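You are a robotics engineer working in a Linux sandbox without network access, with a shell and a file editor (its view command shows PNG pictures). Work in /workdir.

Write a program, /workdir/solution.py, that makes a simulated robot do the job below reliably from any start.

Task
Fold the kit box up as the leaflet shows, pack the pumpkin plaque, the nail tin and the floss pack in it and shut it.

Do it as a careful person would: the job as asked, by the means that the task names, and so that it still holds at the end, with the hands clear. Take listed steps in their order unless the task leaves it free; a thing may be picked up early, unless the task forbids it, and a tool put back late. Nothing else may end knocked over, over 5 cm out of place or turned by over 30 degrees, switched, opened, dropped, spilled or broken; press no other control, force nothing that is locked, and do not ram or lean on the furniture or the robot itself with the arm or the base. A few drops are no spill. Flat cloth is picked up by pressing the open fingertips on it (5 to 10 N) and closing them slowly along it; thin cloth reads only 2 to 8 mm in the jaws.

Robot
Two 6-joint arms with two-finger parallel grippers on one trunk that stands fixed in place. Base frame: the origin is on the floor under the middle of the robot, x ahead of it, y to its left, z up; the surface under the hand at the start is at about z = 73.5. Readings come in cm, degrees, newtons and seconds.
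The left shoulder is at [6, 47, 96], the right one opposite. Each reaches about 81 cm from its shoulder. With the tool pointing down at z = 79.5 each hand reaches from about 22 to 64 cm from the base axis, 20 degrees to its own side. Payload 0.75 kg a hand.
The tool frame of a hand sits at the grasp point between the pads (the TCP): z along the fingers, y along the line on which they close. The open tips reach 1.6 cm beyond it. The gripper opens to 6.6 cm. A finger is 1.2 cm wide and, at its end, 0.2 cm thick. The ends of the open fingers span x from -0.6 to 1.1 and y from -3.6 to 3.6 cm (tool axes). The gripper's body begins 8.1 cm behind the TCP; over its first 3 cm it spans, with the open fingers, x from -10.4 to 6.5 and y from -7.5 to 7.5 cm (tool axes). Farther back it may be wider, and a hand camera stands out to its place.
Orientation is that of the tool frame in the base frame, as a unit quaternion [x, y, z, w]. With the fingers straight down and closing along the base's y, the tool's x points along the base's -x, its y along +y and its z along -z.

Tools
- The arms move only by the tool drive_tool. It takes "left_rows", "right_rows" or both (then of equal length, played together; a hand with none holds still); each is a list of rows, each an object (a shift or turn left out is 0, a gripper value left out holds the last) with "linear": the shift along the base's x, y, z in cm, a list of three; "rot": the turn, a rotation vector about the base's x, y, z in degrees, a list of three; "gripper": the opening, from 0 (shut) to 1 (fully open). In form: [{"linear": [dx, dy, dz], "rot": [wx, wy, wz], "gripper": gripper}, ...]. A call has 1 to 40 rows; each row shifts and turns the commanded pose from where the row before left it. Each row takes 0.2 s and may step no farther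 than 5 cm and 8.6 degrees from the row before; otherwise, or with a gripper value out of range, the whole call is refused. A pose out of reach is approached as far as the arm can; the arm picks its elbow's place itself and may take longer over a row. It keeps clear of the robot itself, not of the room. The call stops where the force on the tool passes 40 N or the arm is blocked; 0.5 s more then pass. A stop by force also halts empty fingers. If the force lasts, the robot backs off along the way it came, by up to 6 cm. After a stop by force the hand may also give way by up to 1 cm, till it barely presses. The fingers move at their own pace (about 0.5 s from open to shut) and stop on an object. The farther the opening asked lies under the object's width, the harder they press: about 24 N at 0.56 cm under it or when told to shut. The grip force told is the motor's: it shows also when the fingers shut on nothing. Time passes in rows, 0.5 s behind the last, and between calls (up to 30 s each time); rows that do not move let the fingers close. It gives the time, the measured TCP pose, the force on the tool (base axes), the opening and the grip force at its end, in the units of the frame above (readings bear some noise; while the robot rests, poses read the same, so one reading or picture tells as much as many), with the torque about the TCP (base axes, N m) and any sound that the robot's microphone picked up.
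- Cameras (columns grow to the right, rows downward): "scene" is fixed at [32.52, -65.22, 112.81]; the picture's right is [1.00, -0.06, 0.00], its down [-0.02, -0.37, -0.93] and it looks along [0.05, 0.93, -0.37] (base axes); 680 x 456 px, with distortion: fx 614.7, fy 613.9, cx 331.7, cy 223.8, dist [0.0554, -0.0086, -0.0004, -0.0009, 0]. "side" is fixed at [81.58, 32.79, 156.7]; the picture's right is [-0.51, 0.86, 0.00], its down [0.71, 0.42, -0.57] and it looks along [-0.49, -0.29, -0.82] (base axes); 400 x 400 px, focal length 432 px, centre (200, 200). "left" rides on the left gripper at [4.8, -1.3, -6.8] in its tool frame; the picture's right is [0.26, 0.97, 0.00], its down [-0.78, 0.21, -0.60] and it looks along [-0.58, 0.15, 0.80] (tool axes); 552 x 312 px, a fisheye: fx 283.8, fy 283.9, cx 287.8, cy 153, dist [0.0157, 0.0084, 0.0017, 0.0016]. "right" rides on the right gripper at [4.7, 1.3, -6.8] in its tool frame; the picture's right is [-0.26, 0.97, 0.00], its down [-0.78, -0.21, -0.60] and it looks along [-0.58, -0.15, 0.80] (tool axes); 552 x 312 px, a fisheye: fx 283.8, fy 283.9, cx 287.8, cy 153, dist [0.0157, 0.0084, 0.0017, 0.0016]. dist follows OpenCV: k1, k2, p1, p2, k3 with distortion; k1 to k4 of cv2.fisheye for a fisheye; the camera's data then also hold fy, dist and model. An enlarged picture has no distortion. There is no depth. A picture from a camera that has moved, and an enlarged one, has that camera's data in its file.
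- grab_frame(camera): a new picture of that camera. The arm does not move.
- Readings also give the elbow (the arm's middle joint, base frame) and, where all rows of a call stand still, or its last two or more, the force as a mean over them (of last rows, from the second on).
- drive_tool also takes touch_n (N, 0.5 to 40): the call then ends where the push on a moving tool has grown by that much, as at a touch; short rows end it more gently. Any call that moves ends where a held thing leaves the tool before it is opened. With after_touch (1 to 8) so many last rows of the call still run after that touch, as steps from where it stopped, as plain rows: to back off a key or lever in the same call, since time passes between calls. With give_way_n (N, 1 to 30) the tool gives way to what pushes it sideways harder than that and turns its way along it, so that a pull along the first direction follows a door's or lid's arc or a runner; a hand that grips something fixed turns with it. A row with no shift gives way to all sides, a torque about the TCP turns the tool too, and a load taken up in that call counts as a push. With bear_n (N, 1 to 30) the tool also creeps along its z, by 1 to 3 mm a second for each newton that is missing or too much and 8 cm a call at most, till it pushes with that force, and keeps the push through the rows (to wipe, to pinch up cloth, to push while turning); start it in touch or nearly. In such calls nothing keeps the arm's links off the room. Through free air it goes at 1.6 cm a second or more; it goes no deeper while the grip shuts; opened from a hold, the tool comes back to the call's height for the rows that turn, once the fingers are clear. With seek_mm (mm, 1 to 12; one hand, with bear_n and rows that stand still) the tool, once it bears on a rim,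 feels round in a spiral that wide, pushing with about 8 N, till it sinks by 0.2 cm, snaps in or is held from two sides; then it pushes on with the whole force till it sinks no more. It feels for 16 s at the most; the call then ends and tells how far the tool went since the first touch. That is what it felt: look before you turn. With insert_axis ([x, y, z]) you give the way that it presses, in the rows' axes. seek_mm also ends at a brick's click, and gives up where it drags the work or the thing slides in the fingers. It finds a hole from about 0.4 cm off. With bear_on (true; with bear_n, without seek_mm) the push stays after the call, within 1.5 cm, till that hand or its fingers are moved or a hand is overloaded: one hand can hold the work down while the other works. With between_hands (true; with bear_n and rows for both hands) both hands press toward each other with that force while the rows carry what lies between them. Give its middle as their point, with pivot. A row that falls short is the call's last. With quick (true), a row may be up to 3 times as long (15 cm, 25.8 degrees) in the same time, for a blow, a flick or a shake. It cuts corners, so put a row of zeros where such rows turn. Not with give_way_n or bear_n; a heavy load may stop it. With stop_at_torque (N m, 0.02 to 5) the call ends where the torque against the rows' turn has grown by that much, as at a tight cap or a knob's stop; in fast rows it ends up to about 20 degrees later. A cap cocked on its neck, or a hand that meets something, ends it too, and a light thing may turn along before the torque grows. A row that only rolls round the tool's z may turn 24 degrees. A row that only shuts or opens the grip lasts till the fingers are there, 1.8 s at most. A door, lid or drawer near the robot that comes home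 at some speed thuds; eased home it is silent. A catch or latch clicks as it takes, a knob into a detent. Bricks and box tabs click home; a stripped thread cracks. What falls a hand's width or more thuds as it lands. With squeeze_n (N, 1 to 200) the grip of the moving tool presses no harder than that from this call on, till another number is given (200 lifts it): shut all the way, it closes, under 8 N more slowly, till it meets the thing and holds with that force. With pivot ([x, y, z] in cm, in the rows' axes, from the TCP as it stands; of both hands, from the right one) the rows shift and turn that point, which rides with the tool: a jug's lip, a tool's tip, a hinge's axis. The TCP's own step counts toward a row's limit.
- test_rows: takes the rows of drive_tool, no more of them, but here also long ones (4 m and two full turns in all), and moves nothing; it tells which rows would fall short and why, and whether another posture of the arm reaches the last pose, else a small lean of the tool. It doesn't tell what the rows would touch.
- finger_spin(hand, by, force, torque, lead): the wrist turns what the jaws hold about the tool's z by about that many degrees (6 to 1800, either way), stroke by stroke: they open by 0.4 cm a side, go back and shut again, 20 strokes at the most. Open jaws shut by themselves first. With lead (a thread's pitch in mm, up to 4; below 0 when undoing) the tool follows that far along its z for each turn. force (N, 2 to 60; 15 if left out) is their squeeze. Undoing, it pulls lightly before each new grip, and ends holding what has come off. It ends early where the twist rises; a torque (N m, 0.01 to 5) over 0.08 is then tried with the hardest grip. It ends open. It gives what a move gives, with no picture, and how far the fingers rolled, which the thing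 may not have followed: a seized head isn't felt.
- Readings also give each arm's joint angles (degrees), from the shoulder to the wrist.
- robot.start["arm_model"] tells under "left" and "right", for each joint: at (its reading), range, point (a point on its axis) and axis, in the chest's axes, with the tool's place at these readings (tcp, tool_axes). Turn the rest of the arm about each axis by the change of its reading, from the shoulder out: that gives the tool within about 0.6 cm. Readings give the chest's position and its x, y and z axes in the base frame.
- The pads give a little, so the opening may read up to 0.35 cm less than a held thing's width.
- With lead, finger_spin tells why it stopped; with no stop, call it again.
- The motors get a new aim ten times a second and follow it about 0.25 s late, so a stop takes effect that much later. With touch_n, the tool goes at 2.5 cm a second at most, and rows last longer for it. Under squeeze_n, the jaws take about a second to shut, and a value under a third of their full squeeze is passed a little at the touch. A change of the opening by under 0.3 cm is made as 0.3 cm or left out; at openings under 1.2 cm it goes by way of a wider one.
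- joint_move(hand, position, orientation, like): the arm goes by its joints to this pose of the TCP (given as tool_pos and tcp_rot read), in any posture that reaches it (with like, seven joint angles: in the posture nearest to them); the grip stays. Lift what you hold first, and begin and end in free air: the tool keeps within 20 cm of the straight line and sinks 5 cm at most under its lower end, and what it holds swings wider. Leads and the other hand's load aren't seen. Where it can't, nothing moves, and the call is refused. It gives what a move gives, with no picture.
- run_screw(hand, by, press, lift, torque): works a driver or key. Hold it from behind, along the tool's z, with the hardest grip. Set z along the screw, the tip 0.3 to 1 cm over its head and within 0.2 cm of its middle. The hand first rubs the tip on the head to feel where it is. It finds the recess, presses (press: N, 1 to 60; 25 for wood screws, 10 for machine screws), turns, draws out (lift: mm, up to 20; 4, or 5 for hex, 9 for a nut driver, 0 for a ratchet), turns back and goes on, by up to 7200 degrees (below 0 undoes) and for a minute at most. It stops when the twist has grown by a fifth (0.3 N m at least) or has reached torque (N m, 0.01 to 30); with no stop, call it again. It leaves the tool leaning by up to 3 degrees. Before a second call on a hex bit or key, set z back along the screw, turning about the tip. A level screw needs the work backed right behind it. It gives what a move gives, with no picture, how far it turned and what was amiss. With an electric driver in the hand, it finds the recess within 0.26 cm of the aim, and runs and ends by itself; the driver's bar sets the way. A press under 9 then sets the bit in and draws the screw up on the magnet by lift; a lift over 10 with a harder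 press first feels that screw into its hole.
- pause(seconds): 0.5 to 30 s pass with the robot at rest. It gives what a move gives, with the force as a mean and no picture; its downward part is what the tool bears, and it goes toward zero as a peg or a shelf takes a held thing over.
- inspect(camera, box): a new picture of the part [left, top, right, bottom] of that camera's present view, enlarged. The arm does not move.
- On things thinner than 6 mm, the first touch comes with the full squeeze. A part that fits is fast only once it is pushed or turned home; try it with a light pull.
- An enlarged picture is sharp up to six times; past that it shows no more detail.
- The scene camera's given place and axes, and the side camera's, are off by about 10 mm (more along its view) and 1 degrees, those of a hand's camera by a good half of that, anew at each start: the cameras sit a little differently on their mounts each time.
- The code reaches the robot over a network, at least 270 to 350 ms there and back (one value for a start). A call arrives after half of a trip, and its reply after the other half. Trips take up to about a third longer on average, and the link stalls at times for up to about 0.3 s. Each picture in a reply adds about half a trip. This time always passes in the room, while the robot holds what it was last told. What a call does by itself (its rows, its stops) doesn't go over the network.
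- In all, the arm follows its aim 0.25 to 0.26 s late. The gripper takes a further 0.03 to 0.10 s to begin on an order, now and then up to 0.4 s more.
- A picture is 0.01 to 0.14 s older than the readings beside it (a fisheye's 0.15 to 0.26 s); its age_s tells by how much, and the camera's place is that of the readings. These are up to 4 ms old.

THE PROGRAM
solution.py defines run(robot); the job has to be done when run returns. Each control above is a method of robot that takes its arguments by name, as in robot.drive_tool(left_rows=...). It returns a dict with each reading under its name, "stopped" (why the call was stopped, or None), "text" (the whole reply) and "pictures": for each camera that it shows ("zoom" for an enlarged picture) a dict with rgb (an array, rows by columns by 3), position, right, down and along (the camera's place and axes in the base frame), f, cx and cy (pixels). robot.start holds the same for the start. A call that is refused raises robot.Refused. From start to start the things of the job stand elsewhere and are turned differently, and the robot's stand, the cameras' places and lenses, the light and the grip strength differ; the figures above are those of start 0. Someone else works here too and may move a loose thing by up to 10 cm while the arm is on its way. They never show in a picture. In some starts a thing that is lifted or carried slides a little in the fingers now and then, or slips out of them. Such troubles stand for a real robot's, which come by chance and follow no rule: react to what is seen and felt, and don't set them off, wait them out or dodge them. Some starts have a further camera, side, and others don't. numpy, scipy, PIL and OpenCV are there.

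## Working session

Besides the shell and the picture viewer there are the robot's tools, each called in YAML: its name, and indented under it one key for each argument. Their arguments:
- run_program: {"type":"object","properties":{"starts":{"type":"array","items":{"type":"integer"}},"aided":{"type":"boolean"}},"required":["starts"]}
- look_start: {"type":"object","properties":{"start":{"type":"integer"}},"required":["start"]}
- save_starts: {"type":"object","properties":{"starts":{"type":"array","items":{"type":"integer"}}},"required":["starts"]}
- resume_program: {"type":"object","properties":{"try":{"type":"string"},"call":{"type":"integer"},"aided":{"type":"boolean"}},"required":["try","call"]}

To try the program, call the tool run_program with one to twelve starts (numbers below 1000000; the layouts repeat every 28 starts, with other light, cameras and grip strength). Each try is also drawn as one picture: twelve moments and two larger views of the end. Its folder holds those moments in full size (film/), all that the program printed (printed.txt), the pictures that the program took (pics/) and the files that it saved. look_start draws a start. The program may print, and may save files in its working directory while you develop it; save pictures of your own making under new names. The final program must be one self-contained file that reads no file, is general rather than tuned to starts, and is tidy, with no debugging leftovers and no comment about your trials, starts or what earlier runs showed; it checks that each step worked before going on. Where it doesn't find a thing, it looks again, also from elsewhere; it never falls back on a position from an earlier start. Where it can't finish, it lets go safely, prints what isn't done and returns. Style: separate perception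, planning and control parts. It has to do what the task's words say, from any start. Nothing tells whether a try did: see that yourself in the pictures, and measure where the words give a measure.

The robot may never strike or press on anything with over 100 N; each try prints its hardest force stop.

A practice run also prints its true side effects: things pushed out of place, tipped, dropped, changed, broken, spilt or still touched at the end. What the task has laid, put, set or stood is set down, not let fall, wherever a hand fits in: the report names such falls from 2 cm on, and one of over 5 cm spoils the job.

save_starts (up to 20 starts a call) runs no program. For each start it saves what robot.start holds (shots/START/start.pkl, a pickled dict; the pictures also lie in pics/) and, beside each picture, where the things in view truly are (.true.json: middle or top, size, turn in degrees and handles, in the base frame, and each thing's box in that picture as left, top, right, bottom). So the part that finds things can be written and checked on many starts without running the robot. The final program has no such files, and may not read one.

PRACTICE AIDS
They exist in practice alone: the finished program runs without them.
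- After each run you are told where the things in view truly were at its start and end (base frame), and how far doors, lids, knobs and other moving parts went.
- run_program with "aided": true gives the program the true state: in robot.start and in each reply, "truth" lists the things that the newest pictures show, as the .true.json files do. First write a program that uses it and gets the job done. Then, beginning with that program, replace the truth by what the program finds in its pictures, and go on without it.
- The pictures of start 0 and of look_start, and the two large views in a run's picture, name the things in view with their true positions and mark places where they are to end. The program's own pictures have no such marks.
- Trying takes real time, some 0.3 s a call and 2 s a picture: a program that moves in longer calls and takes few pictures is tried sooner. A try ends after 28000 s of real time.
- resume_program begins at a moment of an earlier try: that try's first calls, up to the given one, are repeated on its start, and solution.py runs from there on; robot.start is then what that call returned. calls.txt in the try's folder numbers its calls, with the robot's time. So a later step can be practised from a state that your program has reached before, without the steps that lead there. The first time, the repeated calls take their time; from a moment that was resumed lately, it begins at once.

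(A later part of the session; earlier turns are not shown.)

```bash
cd /workdir && cat src/g_plan.py src/h_ctrl.py
```

```text
# ---------------------------------------------------------------- routes, viewpoints and places
# What a place of the box must allow: for each need (a side and strokes) one of its strokes, and so much room from
# the items' middles.
Demands = namedtuple('Demands', 'needs berth', defaults=(0,))


def lowest_point(poses):
    balls = hand_balls(OPEN)
    return (apply(poses[..., None, :, :], balls[:, :3])[..., 2] - balls[:, 3]).min(-1)


def bulk_of(boxes):
    """The block that the open box fills."""
    return boxes @ frame(origin=(0, 11.9, 5.4)), np.array([8.0, 19.9, 5.4])


def cheapest_ways(start, toll):
    """On a grid with a toll for each cell: the cost of getting to each cell, and a function that gives the way."""
    moves = grid(*[(-1, 0, 1)] * 3)
    lengths, cost = norm(moves, axis=-1), np.full(toll.shape, 1e6)
    cost[start] = 0
    for _ in range(sum(toll.shape)):
        cost = np.minimum(cost, ndimage.grey_erosion(cost, structure=-lengths, mode='constant', cval=1e6) + toll)

    def way_to(goal):
        way = [goal]
        while way[-1] != start:
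            around = np.clip(way[-1] + moves.reshape(-1, 3).astype(int), 0, np.array(toll.shape) - 1)
            total = cost[tuple(around.T)] + np.where(np.all(around == way[-1], 1), np.inf, lengths.ravel())
            way.append(tuple(around[total.argmin()]))
        return way[::-1]

    return cost, way_to


class Planner:
    """Plans for the arms as they stand, among the room's obstacles and the items on the table."""
    PLACES = (24, 50, 1.5), (0, 36, 2), (-40, 85, 8)
    TOLLS = (-3, 0, 0.5, 1, 1.5), (900, 70, 14, 2, 0)
    SPOTS = np.array([spot for spot in itertools.product(range(24, 47, 2), range(-12, 31, 2), range(0, 360, 30))
                      if sum(spot[:2]) > 22])
    ATTITUDES = np.array([downward(yaw) @ turn(Y, pitch) @ turn(X, roll)
                          for yaw in range(0, 360, 30) for pitch in (0, 20, 38) for roll in (-20, 0, 20)])

    def __init__(self, arms):
        self.arms, self.room, self.items = arms, Room(), {}

    def blocks(self, besides=None):
        return [(pose, item.half) for item, pose in self.items.items() if item is not besides]

    def distance(self, points, blocks=None):
        blocks = self.blocks() if blocks is None else blocks
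        return np.min([self.room.distance(points)] + [block_distance(*block, points) for block in blocks], 0)

    def margin(self, side, poses, opening=OPEN, least_bend=20, blocks=None):
        """The least room that an arm has to spare on the way through these poses (the last axis of poses)."""
        q, balls = self.arms[side].calibration.readings(poses), hand_balls(opening)
        clearance = self.distance(apply(poses[..., None, :, :], balls[:, :3]), blocks) - balls[:, 3]
        wraps = np.any(np.abs(np.diff(q, axis=-2)) > 180, (-1, -2))
        return np.minimum(leeway(side, q, least_bend), clearance.min(-1)).min(-1) - 20 * wraps

    def route(self, side, goal, floor):
        """Poses by which the hand rises over the floor's height, swings over by its joints and comes down."""
        calibration, routes = self.arms[side].calibration, []
        ends = calibration.readings(np.array([self.arms[side].aim(), goal]))

        def raised(q, height, by_shoulder):
            poses = calibration.hand(q)
            rise = np.maximum(height - lowest_point(poses), 0)[:, None]
            if by_shoulder:
                return q - np.degrees(rise / norm((poses[:, :3, 3] - shoulder(side))[:, :2], axis=1)[:, None]) * np.eye(6)[1]
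            q = calibration.readings(shifted(poses, rise * Z))
            return q + np.maximum(25 - q[:, 2:3], 0) * (0, -0.5, 1, 0, -0.5, 0)

        for height, by_shoulder in itertools.product(np.linspace(floor, max(floor, TABLE + TALLEST + 2), 4), (False, True)):
            slopes = [raised(ends, level, by_shoulder) for level in (height - 12, height - 8, height - 4)]
            across = raised(np.linspace(*raised(ends, height, by_shoulder), 11), height, by_shoulder)
            q = np.vstack([[pair[0] for pair in slopes], across, [pair[1] for pair in slopes[::-1]], ends[1:]])
            way = calibration.hand(q[np.r_[np.abs(np.diff(q, axis=0)).max(1) > 0.1, True]])
            room = self.margin(side, way[1:-1], least_bend=0) if len(way) > 2 else 1
            routes.append((min(room, 0.5) - 0.005 * height - 0.1 * by_shoulder, [*way[:-1], goal]))
        return max(routes, key=lambda route: route[0])[1]

    # ------------------------------------------------------------ where to look from
    def viewpoint(self, side, target, axes, distance):
        """The hand's poses with these axes from which its camera sees the target so far away, clear of the fingers."""
        ahead = apply(self.arms[side].calibration.lens, distance * unit(np.array([0, -0.15, 1])))
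        return frame(axes, target - axes @ ahead)

    def nearest_clear(self, side, pose):
        """This pose, drawn toward the free air in front of the shoulder as far as is needed."""
        free = np.array([31, -30 * SIGN[side], TABLE + TALLEST + 3])
        poses = shifted(pose, np.linspace(0, 1, 30)[:, None] * (free - pose[:3, 3]))
        return poses[np.minimum(self.margin(side, poses[:, None], least_bend=10), 1).argmax()]

    def outlook(self, side, target, distance, floor, taken, doubt):
        """A pose to look at the target from, apart from the views taken; doubt rates a view that might be had."""
        arm = self.arms[side]
        poses = np.vstack([self.viewpoint(side, target, self.ATTITUDES, distance + more) for more in (0, 7)])
        cameras = poses @ arm.calibration.lens
        lacks = [0.5 - self.margin(side, poses[:, None], least_bend=12), floor - lowest_point(poses)]
        lacks += [1 - norm((cameras - view.camera)[:, :3, 3], axis=1) / 14 for view in taken]
        cost = 30 * np.maximum(lacks, 0).sum(0) + np.abs(arm.calibration.readings(poses) - arm.q).max(1) / 150
        cost[len(self.ATTITUDES):] += 1
        return poses[min(np.argsort(cost)[:45], key=lambda n: cost[n] + doubt(arm.view.seen_from(cameras[n])))]

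    # ------------------------------------------------------------ where to have the box
    def margins(self, side, strokes, boxes):
        boxes = boxes[..., None, :, :]
        return np.array([np.minimum(self.margin(side, boxes @ stroke.poses(), stroke.opening),
                                    self.distance(apply(boxes, stroke.sweep)).min(-1, initial=9) + 0.4) for stroke in strokes])

    def best(self, side, strokes, box):
        return strokes[self.margins(side, strokes, box).argmax()]

    def clearance(self, boxes, angles):
        """The room round the box at these poses."""
        points = apply(border_frames(panel_frames(angles)), BORDER_POINT)[::5]
        return self.distance(apply(boxes[..., None, :, :], points)).min(-1)

    def fitness(self, boxes, demands):
        """The least margin with which the demands are met at these poses of the box."""
        margins = [self.margins(side, strokes, boxes).max(0) for side, strokes in demands.needs]
        if demands.berth:
            margins += [block_distance(*bulk_of(boxes), pose[:3, 3]) - demands.berth + 2 for pose in self.items.values()]
        return np.min(margins, 0)

    def moving(self, box, angles, demands, wishes):
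        """The stroke (base frame) by which the left hand takes the box to a fit place; also that pose and its fitness.

        The box is led by a standing panel, a side rather than a wing, or else slid without turning.
        """
        grips = [(hauling, face_grasp(name, angles, flip, tilt), 1.5 * (name in WINGS)) for name in SIDES + WINGS
                 if 48 < angles[name] < 110 for flip in FLIPS for tilt in (0, -25, 25)]
        grips += [(sliding, frame(downward(yaw), (0, 1.5, FLOOR)), 1) for yaw in (0, 90, 180, 270)]
        places = grid(*[now + step * np.arange(min((low - now) // step, 0), max((high - now) // step, 0) + 1)
                        for now, (low, high, step) in zip(place_of(box), self.PLACES)])
        boxes, plans = lying(places, BOX_LEVEL), []
        start = np.unravel_index(norm(places - place_of(box), axis=-1).argmin(), places.shape[:3])
        fitness, tight = self.fitness(boxes, demands), np.interp(self.clearance(boxes, angles), *self.TOLLS)
        worth = np.minimum(fitness, 2.2) + 0.1 * np.minimum(fitness, 6) + 0.5 * np.clip(self.fitness(boxes, wishes), -3, 2)
        for kind, grip, dislike in grips:
            short = np.interp(self.margin('left', (boxes @ grip)[..., None, :, :]), (-5, 0, 0.7), (1000, 28, 0))
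            turning = (kind is sliding) * np.abs(places[..., 2] - places[start][2])
            cost, way_to = cheapest_ways(start, tight + short + 100 * turning)
            merit = worth - 0.03 * cost - 0.07 * short[start] - 0.5 * grip[2, 2] - 0.02 * norm(grip[:2, 3]) - dislike
            goal = np.unravel_index(merit.argmax(), merit.shape)
            plans.append((merit[goal], kind, grip, way_to(goal)))
        _, kind, grip, way = max(plans, key=lambda plan: plan[0])
        return kind([boxes[cell] @ grip for cell in way]), boxes[way[-1]], fitness[way[-1]]

    # ------------------------------------------------------------ how to get an item to its slot
    def haul(self, item, box):
        """The item's next move: into its slot if a hand can do that, else to a spot from which one can."""
        source, blocks = self.items[item], self.blocks(item)
        around = blocks + [bulk_of(box)]
        inside = room_inside(item, inv(box) @ source) > -2

        def room(side, grasp, poses, blocks):
            hands = np.stack([shifted(poses, ABOVE * Z), poses], -3) @ grasp.pose
            return np.minimum(self.margin(side, hands, grasp.width + 1.2, blocks=blocks), 2.5)

        def onward(poses, blocks):
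            return [Haul(np.minimum(room(side, grasp, poses, blocks), room(side, grasp, goal, [])), side, grasp, goal)
                    for side in SIGN for grasp in grasps(item, (0, 180), [0])
                    for goal in box @ item.slot @ frame(turn(Z, [0, 180]))]

        direct = max(onward(source, blocks if inside else around), key=lambda haul: haul.margin)
        if direct.margin > 0.2 or inside:
            return direct
        spots = lying(self.SPOTS, ITEM_TOP)
        free = self.distance(apply(spots[:, None], item.top - Z), around).min(1)
        worth = np.minimum(np.max([haul.margin for haul in onward(spots, around)], 0), free - 1)
        worth -= 0.01 * norm((spots - source)[:, :3, 3], axis=1)
        takes = [(room(side, grasp, source, around) - 0.02 * heading(abs(grasp.pose[0, 2]) + abs(grasp.pose[1, 2]), 1)
                  - 0.3 * (grasp.width > 2 * item.half[1]), side, grasp)
                 for side in SIGN for grasp in grasps(item, (0, 90, 180, 270), (0, -15, 15, -28, 28, -40, 40))]
        relays = []
        for margin, side, grasp in sorted(takes, key=lambda take: -take[0])[:4]:
            margins = np.minimum(worth, room(side, grasp, spots, around))
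            relays.append(Haul(min(margin, margins.max()), side, grasp, spots[margins.argmax()]))
        return max([direct] + relays, key=lambda haul: haul.margin)


# ================================================================ control
class Trouble(Exception):
    """A step did not go as planned."""


class Link:
    """The robot, with its newest readings and the number of clicks heard."""

    def __init__(self, robot):
        self.robot, self.readings, self.clicks = robot, robot.start, 0

    def call(self, tool, **arguments):
        try:
            self.readings = getattr(self.robot, tool)(**arguments)
        except self.robot.Refused as refusal:
            raise Trouble(f'{tool} was refused: {refusal}') from None
        self.clicks += self.readings['text'].count('click')
        return self.readings

    def drive(self, ways, carrying=False, **options):
        """Drive each arm through its way, a row for each step; gives the number of rows that were done."""
        reply = self.call('drive_tool', **{arm.side + '_rows': list(map(arm.row, way)) for arm, way in ways.items()},
                          **options)
        stop = reply['stopped'] or next((reply[key] for key in reply if 'out of reach' in key), None)
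        if not stop:
            return max(map(len, ways.values()))
        for arm in ways:
            arm.restart(arm.told_pose())
        let_go = re.search(r'row (\d+).*held thing', str(stop))
        if let_go and not carrying:
            return max(int(let_go[1]) - 1, 1)
        raise Trouble(f'a move fell short: {stop}')


class Arm:
    """Drives one hand to true poses, making up for calibration, sag, friction and the joints' softness.

    Steps are given in the frame 'base'.
    """
    STIFFNESS = np.array([0.75, 5, 4, 1, 2, 0.5])
    FRICTION = np.array([0.02, 0.75, 0.38, 0.1, 0.2, 0.1])

    def __init__(self, link, side):
        self.link, self.side, self.base, self.squeeze = link, side, np.eye(4), 200
        self.view = View(link.robot.start['pictures'][side])
        self.calibration = Calibration(side, inv(self.told_pose()) @ self.view.told)
        self.restart(self.told_pose())

    def reading(self, name):
        return np.array(self.link.readings[f'{self.side}_{name}'], float)

    def told_pose(self):
        return frame(Rotation.from_quat(self.reading('tcp_rot')).as_matrix(), self.reading('tool_pos')) @ ENDS

    def pose(self):
        return self.calibration.hand(joint_angles(self.side, self.told_pose()))

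    def aim(self):
        return self.calibration.hand(self.q)

    def lag(self, step):
        """How far the hand is from a step's place, in the axes of base."""
        return (step.pose - inv(self.base) @ self.pose())[:3, 3]

    def opening(self):
        return float(self.reading('grip_width'))

    def force(self):
        """The force that the world exerts on the hand."""
        return self.reading('mean force' if f'{self.side}_mean force' in self.link.readings else 'ft_force')

    def torque_about(self, point):
        """The world's torque on the hand (N m, in the axes of base) about a point given in the hand's frame."""
        lever = self.told_pose()[:3, :3] @ (-ENDS[:3, 3] - point) / 100
        return (self.reading('ft_torque') + np.cross(lever, self.reading('ft_force'))) @ self.base[:3, :3]

    def look(self, margin=5):
        picture = self.link.robot.grab_frame(camera=self.side)['pictures'][self.side]
        self.view = self.calibration.place_camera(View(picture, self.opening()), margin)
        self.view.balance()
        return self.view

    def restart(self, sent):
        """Go on from where the hand is, with this as the pose that the motors were last given."""
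        self.sent, self.q = sent, joint_angles(self.side, self.told_pose())
        self.drag, self.strain, self.push, self.excess = np.zeros(6), np.zeros(6), np.zeros(3), 0.0

    def command(self, q):
        friction = self.FRICTION * self.drag * np.interp(norm(self.push), (0, 10), (1, 0.45))
        return links(self.side, q - sag(q, 1.22, 0.42) - (0, 0, 0, 0, 0.08, 0) + friction + self.strain)[2]

    def resync(self):
        """In free air: give the motors an absolute pose, so that their aim is known exactly."""
        self.restart(self.sent)
        tcp = self.command(self.q) @ inv(ENDS)
        self.link.call('joint_move', hand=self.side, position=tcp[:3, 3].tolist(),
                       orientation=Rotation.from_matrix(tcp[:3, :3]).as_quat().tolist(),
                       like=self.reading('joint angles').tolist())
        self.sent = tcp @ ENDS

    def trim(self):
        """In free air: take what is left of the tracking error into the next rows."""
        self.sent, self.excess = self.command(joint_angles(self.side, self.told_pose())), 0.0

    def row(self, step):
        q, push = self.calibration.readings(self.base @ step.pose), self.base[:3, :3] @ step.push
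        axes, points, hand = links(self.side, q)
        strain = np.sum(axes * np.cross(apply(hand, step.at) - points, push), 1) / 100 / self.STIFFNESS
        self.drag = np.clip(self.drag + (q - self.q + 0.3 * (strain - self.strain)) / 0.06, -1, 1)
        self.q, self.strain, self.push = q, strain, push
        before, after = self.sent @ inv(ENDS), self.command(q) @ inv(ENDS)
        shift, swing = (after - before)[:3, 3], rotvec(after[:3, :3] @ before[:3, :3].T)
        share = 1 / max(norm(shift) / 4.9, norm(swing) / 8.5, 1)
        self.sent = frame(turn(swing, share) @ before[:3, :3], before[:3, 3] + share * shift) @ ENDS
        row = {'linear': (share * shift).tolist(), 'rot': (share * swing).tolist()}
        return row if step.opening is None else {**row, 'gripper': float(np.clip(step.opening / OPEN, 0, 1))}

    def move(self, *steps, speed=2.5, spin=6.0, rest=0, squeeze=None, **options):
        """Go straight through the steps (speed in cm and spin in degrees a row), then rest for so many rows."""
        way, start, push = [], inv(self.base) @ self.aim(), self.push @ self.base[:3, :3]
        for step in steps:
            swing = rotvec(step.pose[:3, :3] @ start[:3, :3].T)
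            first, last = apply(start, step.at), apply(step.pose, step.at)
            joints = np.ptp(self.calibration.readings(self.base @ np.array([start, step.pose])), axis=0).max()
            count = int(np.ceil(max(norm(last - first) / speed, norm(swing) / spin, min(joints, 90) / (1.5 * spin),
                                    norm(step.push - push) / 8, 0.5) - 0.01))
            for part in np.arange(1, count + 1) / count:
                axes = turn(swing, part) @ start[:3, :3]
                pose = frame(axes, first + part * (last - first) - axes @ step.at)
                way.append(step._replace(pose=pose, push=push + part * (step.push - push)))
            start, push = step.pose, step.push
        way += way[-1:] * rest
        if squeeze not in (None, self.squeeze):
            self.squeeze = options['squeeze_n'] = squeeze
        while way:
            way = way[self.link.drive({self: way[:40]}, **options):]

    def bear(self, *steps, **options):
        """Move while pressing down; what the force then reads beyond the push is eased in later steps."""
        self.move(*[step._replace(push=step.push + self.excess * Z) for step in steps], **options)
        self.excess = np.clip(self.excess + 0.6 * (self.force() + steps[-1].push)[2], -7, 7)

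    def follow(self, route, opening, **options):
        """Go along a route in free air; the fingers take the opening once the hand has risen."""
        self.base = np.eye(4)
        risen = min(np.argmax(lowest_point(np.array(route)) > TABLE + 6), len(route) - 2)
        self.move(*[Step(pose, opening if n > risen else None) for n, pose in enumerate(route)],
                  speed=3.2, spin=7, rest=1, **options)
```

```bash
cd /workdir && cat src/i_crew.py src/j_look.py
```

```text
# ---------------------------------------------------------------- strokes carried out
def land(arm, stroke):
    arm.move(*stroke.entry, rest=1, squeeze=200)
    arm.trim()
    first = stroke.work[0]
    arm.bear(first._replace(push=0 * Z), first._replace(push=first.push / 2), speed=0.6)


def catch_edge(arm, crease, lean, press):
    """Rock the hand till its outer finger just touches the table, and take the flat card's edge with it."""
    def rock(by, tries, opening, force, done, rest=0):
        for n in range(1, tries + 1):
            arm.bear(crease.step(lean + n * by, opening, None, force), rest=rest)
            if done(arm.torque_about(crease.step(0, arm.opening()).at) @ crease.frame[:3, 1]):
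                break
        return lean + n * by

    lean = rock(-0.6, 10, OPEN, 0.7 * press, lambda load: load > 0.4, rest=1) + 0.5
    lean = rock(0.3, 4, OPEN, press, lambda load: load < 0.2)
    arm.bear(crease.step(lean, 6.3, 5.2, press), rest=5, squeeze=4)
    lean = rock(-0.4, 6, 6.3, press, lambda load: load > 0.5) + 2.5
    arm.bear(crease.step(lean, 6.3, None, press), spin=1)
    arm.bear(crease.step(lean, 6.3, None, press), rest=3, squeeze=12)


def roll_up(arm, stroke):
    crease, press = stroke.tool, norm(stroke.work[0].push)
    if stroke.kind == 'scoop':
        catch_edge(arm, crease, -1.2, press)
    else:
        arm.bear(stroke.work[0])
        arm.bear(crease.step(0, 6.0, 5.2, press), rest=4, squeeze=12)
    for lean in (5, 14, 24, 35, 46) if stroke.kind == 'scoop' else (14, 30, 46):
        arm.bear(crease.step(lean, arm.opening(), arm.opening() - 0.7, press), spin=2.5)
    arm.move(*crease.unwinding(46, arm.opening()))


def press_through(arm, stroke):
    pace = {'speed': 1.0, 'spin': 4.0} if stroke.kind == 'slide' else {}
    arm.bear(stroke.work[0])
    for n in range(1, len(stroke.work), 7):
        arm.bear(*stroke.work[n:n + 7], rest=1, **pace)
    arm.move(*stroke.back)


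def lead(arm, stroke):
    arm.trim()
    arm.move(*stroke.entry, rest=1, speed=1.5)
    arm.move(stroke.work[0], rest=4, squeeze=15)
    if arm.opening() > 1:
        raise Trouble('the card was not grasped by its faces')
    arm.move(*stroke.work, rest=1, speed=1.5, spin=4.5)
    arm.move(*stroke.back)


class Crew:
    """Both arms. floor is the height over which a hand is clear of the box."""

    def __init__(self, link, arms, planner):
        self.link, self.arms, self.planner = link, arms, planner
        self.floor, self.parked = TABLE + 7.5, set()

    def travel(self, side, pose, opening=OPEN, beside=False, **options):
        """Take a hand to a pose; the other one gets out of the way first unless it is to work beside it."""
        if not beside:
            self.park(*set(SIGN) - {side})
        self.parked.discard(side)
        self.arms[side].follow(self.planner.route(side, pose, self.floor), opening, **options)

    def park(self, side):
        if side not in self.parked:
            self.travel(side, frame(downward(), (27, -42 * SIGN[side], TABLE + TALLEST + 2)), beside=True)
            self.parked.add(side)

    def enter(self, side, stroke, base, beside=False):
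        self.travel(side, base @ stroke.entry[0].pose, stroke.opening, beside)
        self.arms[side].base = base
        return self.arms[side]

    def withdraw(self):
        """After a mishap: let go, back out along the fingers and find the arms' bearings again."""
        for side in set(SIGN) - self.parked:
            arm = self.arms[side]
            arm.base = np.eye(4)
            for way in (-arm.pose()[:3, 2], Z, Z):
                try:
                    arm.restart(arm.told_pose())
                    arm.move(Step(shifted(arm.aim(), 0.2 * way), OPEN if arm.opening() > 0.15 else None), rest=3)
                    arm.move(Step(shifted(arm.aim(), np.clip(self.floor - lowest_point(arm.aim()), 1, 9) * way)), rest=1)
                    arm.resync()
                    break
                except Trouble:
                    continue

    def perform(self, stroke, base):
        """A stroke of the left hand alone."""
        arm = self.enter('left', stroke, base)
        if stroke.kind == 'lead':
            return lead(arm, stroke)
        land(arm, stroke)
        (press_through if stroke.tool is None else roll_up)(arm, stroke)

    def begin_front(self, stroke, boxes):
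        """The left hand pins the box while the right one does this stroke's work."""
        pin = pinning()
        left = self.enter('left', pin, boxes['left'])
        land(left, pin)
        left.bear(*pin.work)
        right = self.enter('right', stroke, boxes['right'], beside=True)
        right.move(*stroke.entry, rest=1, squeeze=200)
        right.trim()
        right.move(*stroke.work, speed=0.8, rest=1)
        return left, right

    def crease_front(self, creasing, boxes):
        left, right = self.begin_front(creasing, boxes)
        right.move(*creasing.back)
        left.move(*pinning().back, *pinning().entry[:1])

    def lock_front(self, raising, boxes):
        """Gives whether the tabs were heard to click."""
        clicks, pushing = self.link.clicks, pushing_inner_wall()
        left, right = self.begin_front(raising, boxes)
        left.move(*pinning().back, *pushing.entry, rest=1)
        left.trim()
        holds = [(5.8, 18)] * 3 + [(5.7, 18), (5.6, 18), (5.5, 20), (5.4, 25), (5.35, 28), (5.3, 28)]
        for step, hold in zip(pushing.work, holds):
            left.move(step, speed=0.6, rest=1)
            if self.link.clicks > clicks or left.lag(step)[1] > 2:
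                break
            right.bear(on_ridge(raising.tool, *hold), rest=2)
        left.move(*pushing.back[:2])
        if self.link.clicks > clicks:
            right.bear(on_ridge(raising.tool, 5.3, 26, 3), rest=2)
        left.move(*pushing.back[2:])
        right.move(*raising.back)
        return self.link.clicks > clicks

    def shut_lid(self, lifting, lowering, guiding, boxes):
        """lifting is None if the lid stands up already."""
        right = self.enter('right', guiding, boxes['right'])
        right.trim()
        right.move(*guiding.work, speed=0.8, rest=1, squeeze=200)
        if lifting:
            lead(self.enter('left', lifting, boxes['left'], beside=True), lifting)
        self.floor = TABLE + 24
        left = self.enter('left', lowering, boxes['left'], beside=True)
        left.move(*lowering.entry, rest=1, squeeze=200)
        left.trim()
        left.move(*lowering.tool.before, speed=1.0, rest=1)
        right.move(*guiding.tool.before[:4], speed=1.0, rest=1)
        right.move(*guiding.tool.before[4:], speed=0.6, rest=1)
        self.link.drive({left: lowering.tool.lowering, right: guiding.tool.lowering})
        right.move(*guiding.tool.after[:3], speed=1.0)
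        left.move(*lowering.tool.after, speed=0.6, rest=1)
        right.move(*guiding.tool.after[3:], speed=0.6, rest=2)
        left.move(*lowering.back)
        right.move(*guiding.back)

    def carry(self, haul, source):
        """Take an item from its pose to the haul's goal."""
        arm, width = self.arms[haul.side], haul.grasp.width
        source, goal = source @ haul.grasp.pose, haul.goal @ haul.grasp.pose

        def holds():
            return arm.opening() > width - 1.3

        def lower(pose, opening=None):
            arm.move(Step(shifted(pose, 2.2 * Z), opening), rest=1, speed=1.5)
            arm.trim()
            arm.move(Step(pose), speed=0.5, rest=1, touch_n=14)

        def set_down(pose):
            arm.follow(self.planner.route(haul.side, shifted(pose, 6.3 * Z), TABLE + 6.7), None, carrying=True)
            if not holds():
                raise Trouble('the item slipped out')
            lower(pose)
            arm.move(Step(pose, arm.opening() + 0.9), rest=3)
            arm.move(Step(shifted(pose, ABOVE * Z)), speed=1.5)

        self.travel(haul.side, shifted(source, ABOVE * Z))
        lower(source, min(width + 1.8, OPEN))
        arm.move(Step(source, 0), rest=5, squeeze=10)
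        if not holds():
            raise Trouble('the item was not grasped')
        try:
            set_down(goal)
        except Trouble:
            if holds() and lowest_point(arm.pose()) > TABLE + 1.8:
                set_down(source)
            raise
        return True


# ================================================================ the job
class Lookout:
    """Moves the hands' cameras about, and keeps what is known of the box, the items and the room.

    fresh are the hinges seen since the box was last touched, fixed those that can no longer turn.
    """
    STATIONS = {'left': [(30, 12, 0, 22), (30, 34, 0, 22), (42, 24, 0, 0), (42, 4, 0, -8)],
                'right': [(28, -34, 75, 0), (44, -34, 100, 0), (42, -10, 0, 0), (28, -12, 0, 20)]}
    ATTITUDES = {'left': [(0, 20, 0), (60, 20, 80), (0, 35, 90), (0, 15, -90), (-90, 30, 0), (-90, 30, 180),
                          (-170, 20, 170)],
                 'right': [(0, 25, -90), (50, 5, -120), (90, 25, -120), (140, 15, 180), (90, 10, 0), (-30, 35, -120)]}
    HAUNTS = [(28, -14), (42, -16), (54, -6), (52, 10), (36, 2), (28, 14), (42, 26)]

    def __init__(self, crew):
        self.crew, self.arms, self.planner = crew, crew.arms, crew.planner
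        self.box, self.angles, self.fresh, self.fixed = lying((35, 15, 0), BOX_LEVEL), dict(FLAT), set(), set()

    def believe(self, box, angles):
        self.box, self.angles = box, angles
        self.crew.floor = TABLE + max(np.vstack(panel_outlines(angles))[:, 2].max(), 5) + 2.5

    def look_from(self, side, pose, margin=5):
        self.crew.travel(side, pose)
        return self.arms[side].look(margin)

    def survey(self, side):
        """Pictures of the table from above all that stands on it."""
        poses = [frame(downward(yaw, lean), (x, y, TABLE + TALLEST + 2)) for x, y, yaw, lean in self.STATIONS[side]]
        return [self.look_from(side, self.planner.nearest_clear(side, pose), 30) for pose in poses]

    def calibrate(self, side, target):
        """Find the errors of an arm and its camera from pictures of the flat blank; gives these, and its pose."""
        arm, box, sightings, views = self.arms[side], self.box, [], []
        for attitude in self.ATTITUDES[side]:
            pose = self.planner.viewpoint(side, apply(box, target), downward(*attitude), 25 if views else 31)
            views.append(self.look_from(side, self.planner.nearest_clear(side, pose), 30))
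            guess, _ = locate_box(views[-1:], box, FLAT, 4, 9)
            fit = fit_rims(views[-1:], guess, FLAT, [1.5] * 3 + [4] * 3, {}, 30 if len(sightings) < 3 else 20)
            if fit.share > 0.7 and fit.count > 70:
                sightings.append(arm.calibration.sighting(views[-1], fit))
                arm.calibration, box, _ = arm.calibration.refined(sightings, box)
        if len(sightings) < 4:
            raise Trouble(f'the {side} camera saw too little of the blank')
        fingers = copy.copy(views[0])
        fingers.rgb = np.percentile([view.rgb for view in views], 85, axis=0).astype(np.float32)
        arm.calibration, box, _ = arm.calibration.refined(sightings, box, fingers)
        return views, box

    def map_room(self, views, witnesses):
        """Map the obstacles; space counts as free where so many views show it to be."""
        known = [apply(self.box, outline) for outline in panel_outlines(self.angles)]
        known += [apply(pose, face) for item, pose in self.planner.items.items() for face in item.faces]
        heights = [Room.heights_from(view, known) for side in views for view in views[side]]
        self.planner.room = Room(ndimage.grey_opening(np.sort(heights, 0)[witnesses - 1], 6))

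    def set_up(self):
        views = {'left': self.survey('left')}
        self.box, _ = locate_box(views['left'], find_blank(views['left']), FLAT, 2, 6)
        self.map_room(views, 1)
        more, self.box = self.calibrate('left', (0, 2, 0))
        views['left'] = [self.arms['left'].calibration.place_camera(view, 8) for view in views['left'] + more]
        views['right'] = self.survey('right')
        self.map_room(views, 1)
        more, seen = self.calibrate('right', (0, -8, 0))
        right = self.arms['right']
        right.calibration = right.calibration.anchored(self.box @ inv(seen))
        views['right'] = [right.calibration.place_camera(view, 8) for view in views['right'] + more]
        self.map_room(views, 2)
        for item in ITEMS:
            pose = item.find(views['left'] + views['right'], (40, 0, ITEM_TOP), 32)
            self.planner.items[item] = self.search(item, self.box) if pose is None else pose
        self.map_room(views, 2)

    def observe(self, ranges, side='left'):
        """Find the box's pose anew, and the angles of the hinges in ranges, which may stand anywhere in theirs."""
        views, hinges, found = [], list(ranges), False
        frames = panel_frames(self.angles)
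        target = np.mean([apply(frames[name], PANELS[name].outline).mean(0) for name in hinges or ['base']], 0) * 0.6
        for attempt in range(4):
            lost = bool(views) and not found
            pose = self.planner.outlook(side, apply(self.box, target), 28 + 6 * lost, self.crew.floor, views,
                                        lambda view: doubt_left(views + [view], self.box, self.angles, hinges))
            views.append(self.look_from(side, pose))
            fit, lead = track_box(views, self.box, self.angles, ranges, *((15, 45) if lost else (4, 15)))
            found = fit.share > 0.6 and fit.count > 50
            if found:
                self.believe(fit.box, fit.angles)
                self.fresh.update(hinges)
                if lead > 6 and doubt_left(views, self.box, self.angles, hinges) < 4 + 1.5 * len(hinges) or attempt > 1:
                    return
            elif lost:
                ranges = {**ranges, **{name: (angle - 40, angle + 20) for name, angle in self.angles.items()
                                       if angle > 10 and name not in self.fixed.union(ranges)}}
        raise Trouble('the box is not as expected')

    def spot(self, item, near, taken=()):
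        """Look for an item near a point, with the nearer hand; gives its pose or None, and the view."""
        side = min(SIGN, key=lambda side: norm(shoulder(side) - near) + 6 * SIGN[side])
        pose = self.planner.outlook(side, near, 26, self.crew.floor, taken, lambda view: 4 * view.camera[2, 2])
        view = self.look_from(side, pose)
        return item.find([view], near, 14), view

    def search(self, item, *likely):
        """Look for an item at its likely poses, then all over the table."""
        points = [(*pose[:2, 3], ITEM_TOP) for pose in likely]
        haunts = sorted(([x, y, ITEM_TOP] for x, y in self.HAUNTS), key=lambda point: norm(np.subtract(point, points[0])))
        views = []
        for near in np.array(points * 2 + haunts * 2):
            pose, view = self.spot(item, near, views)
            views.append(view)
            if pose is not None and (norm(pose[:3, 3] - near) < 6 or (pose := self.spot(item, pose[:3, 3])[0]) is not None):
                return pose
        raise Trouble(f'the {item.name} was not found')

    def confirm(self, item, haul):
        """Look at an item from above its grasp, and note its pose; gives whether the haul still fits it."""
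        before = self.planner.items[item]
        above = shifted(before @ haul.grasp.pose @ frame(origin=2.5 * X), (ABOVE + 1) * Z)
        pose = item.find([self.look_from(haul.side, self.planner.nearest_clear(haul.side, above))], before[:3, 3], 3)
        pose = self.search(item, before) if pose is None else pose
        self.planner.items[item] = pose = pose @ frame(turn(Z, 180 * (pose[:3, 0] @ before[:3, 0] < 0)))
        return norm(place_of(inv(before) @ pose) / (1.5, 1.5, 15)) < 1
```

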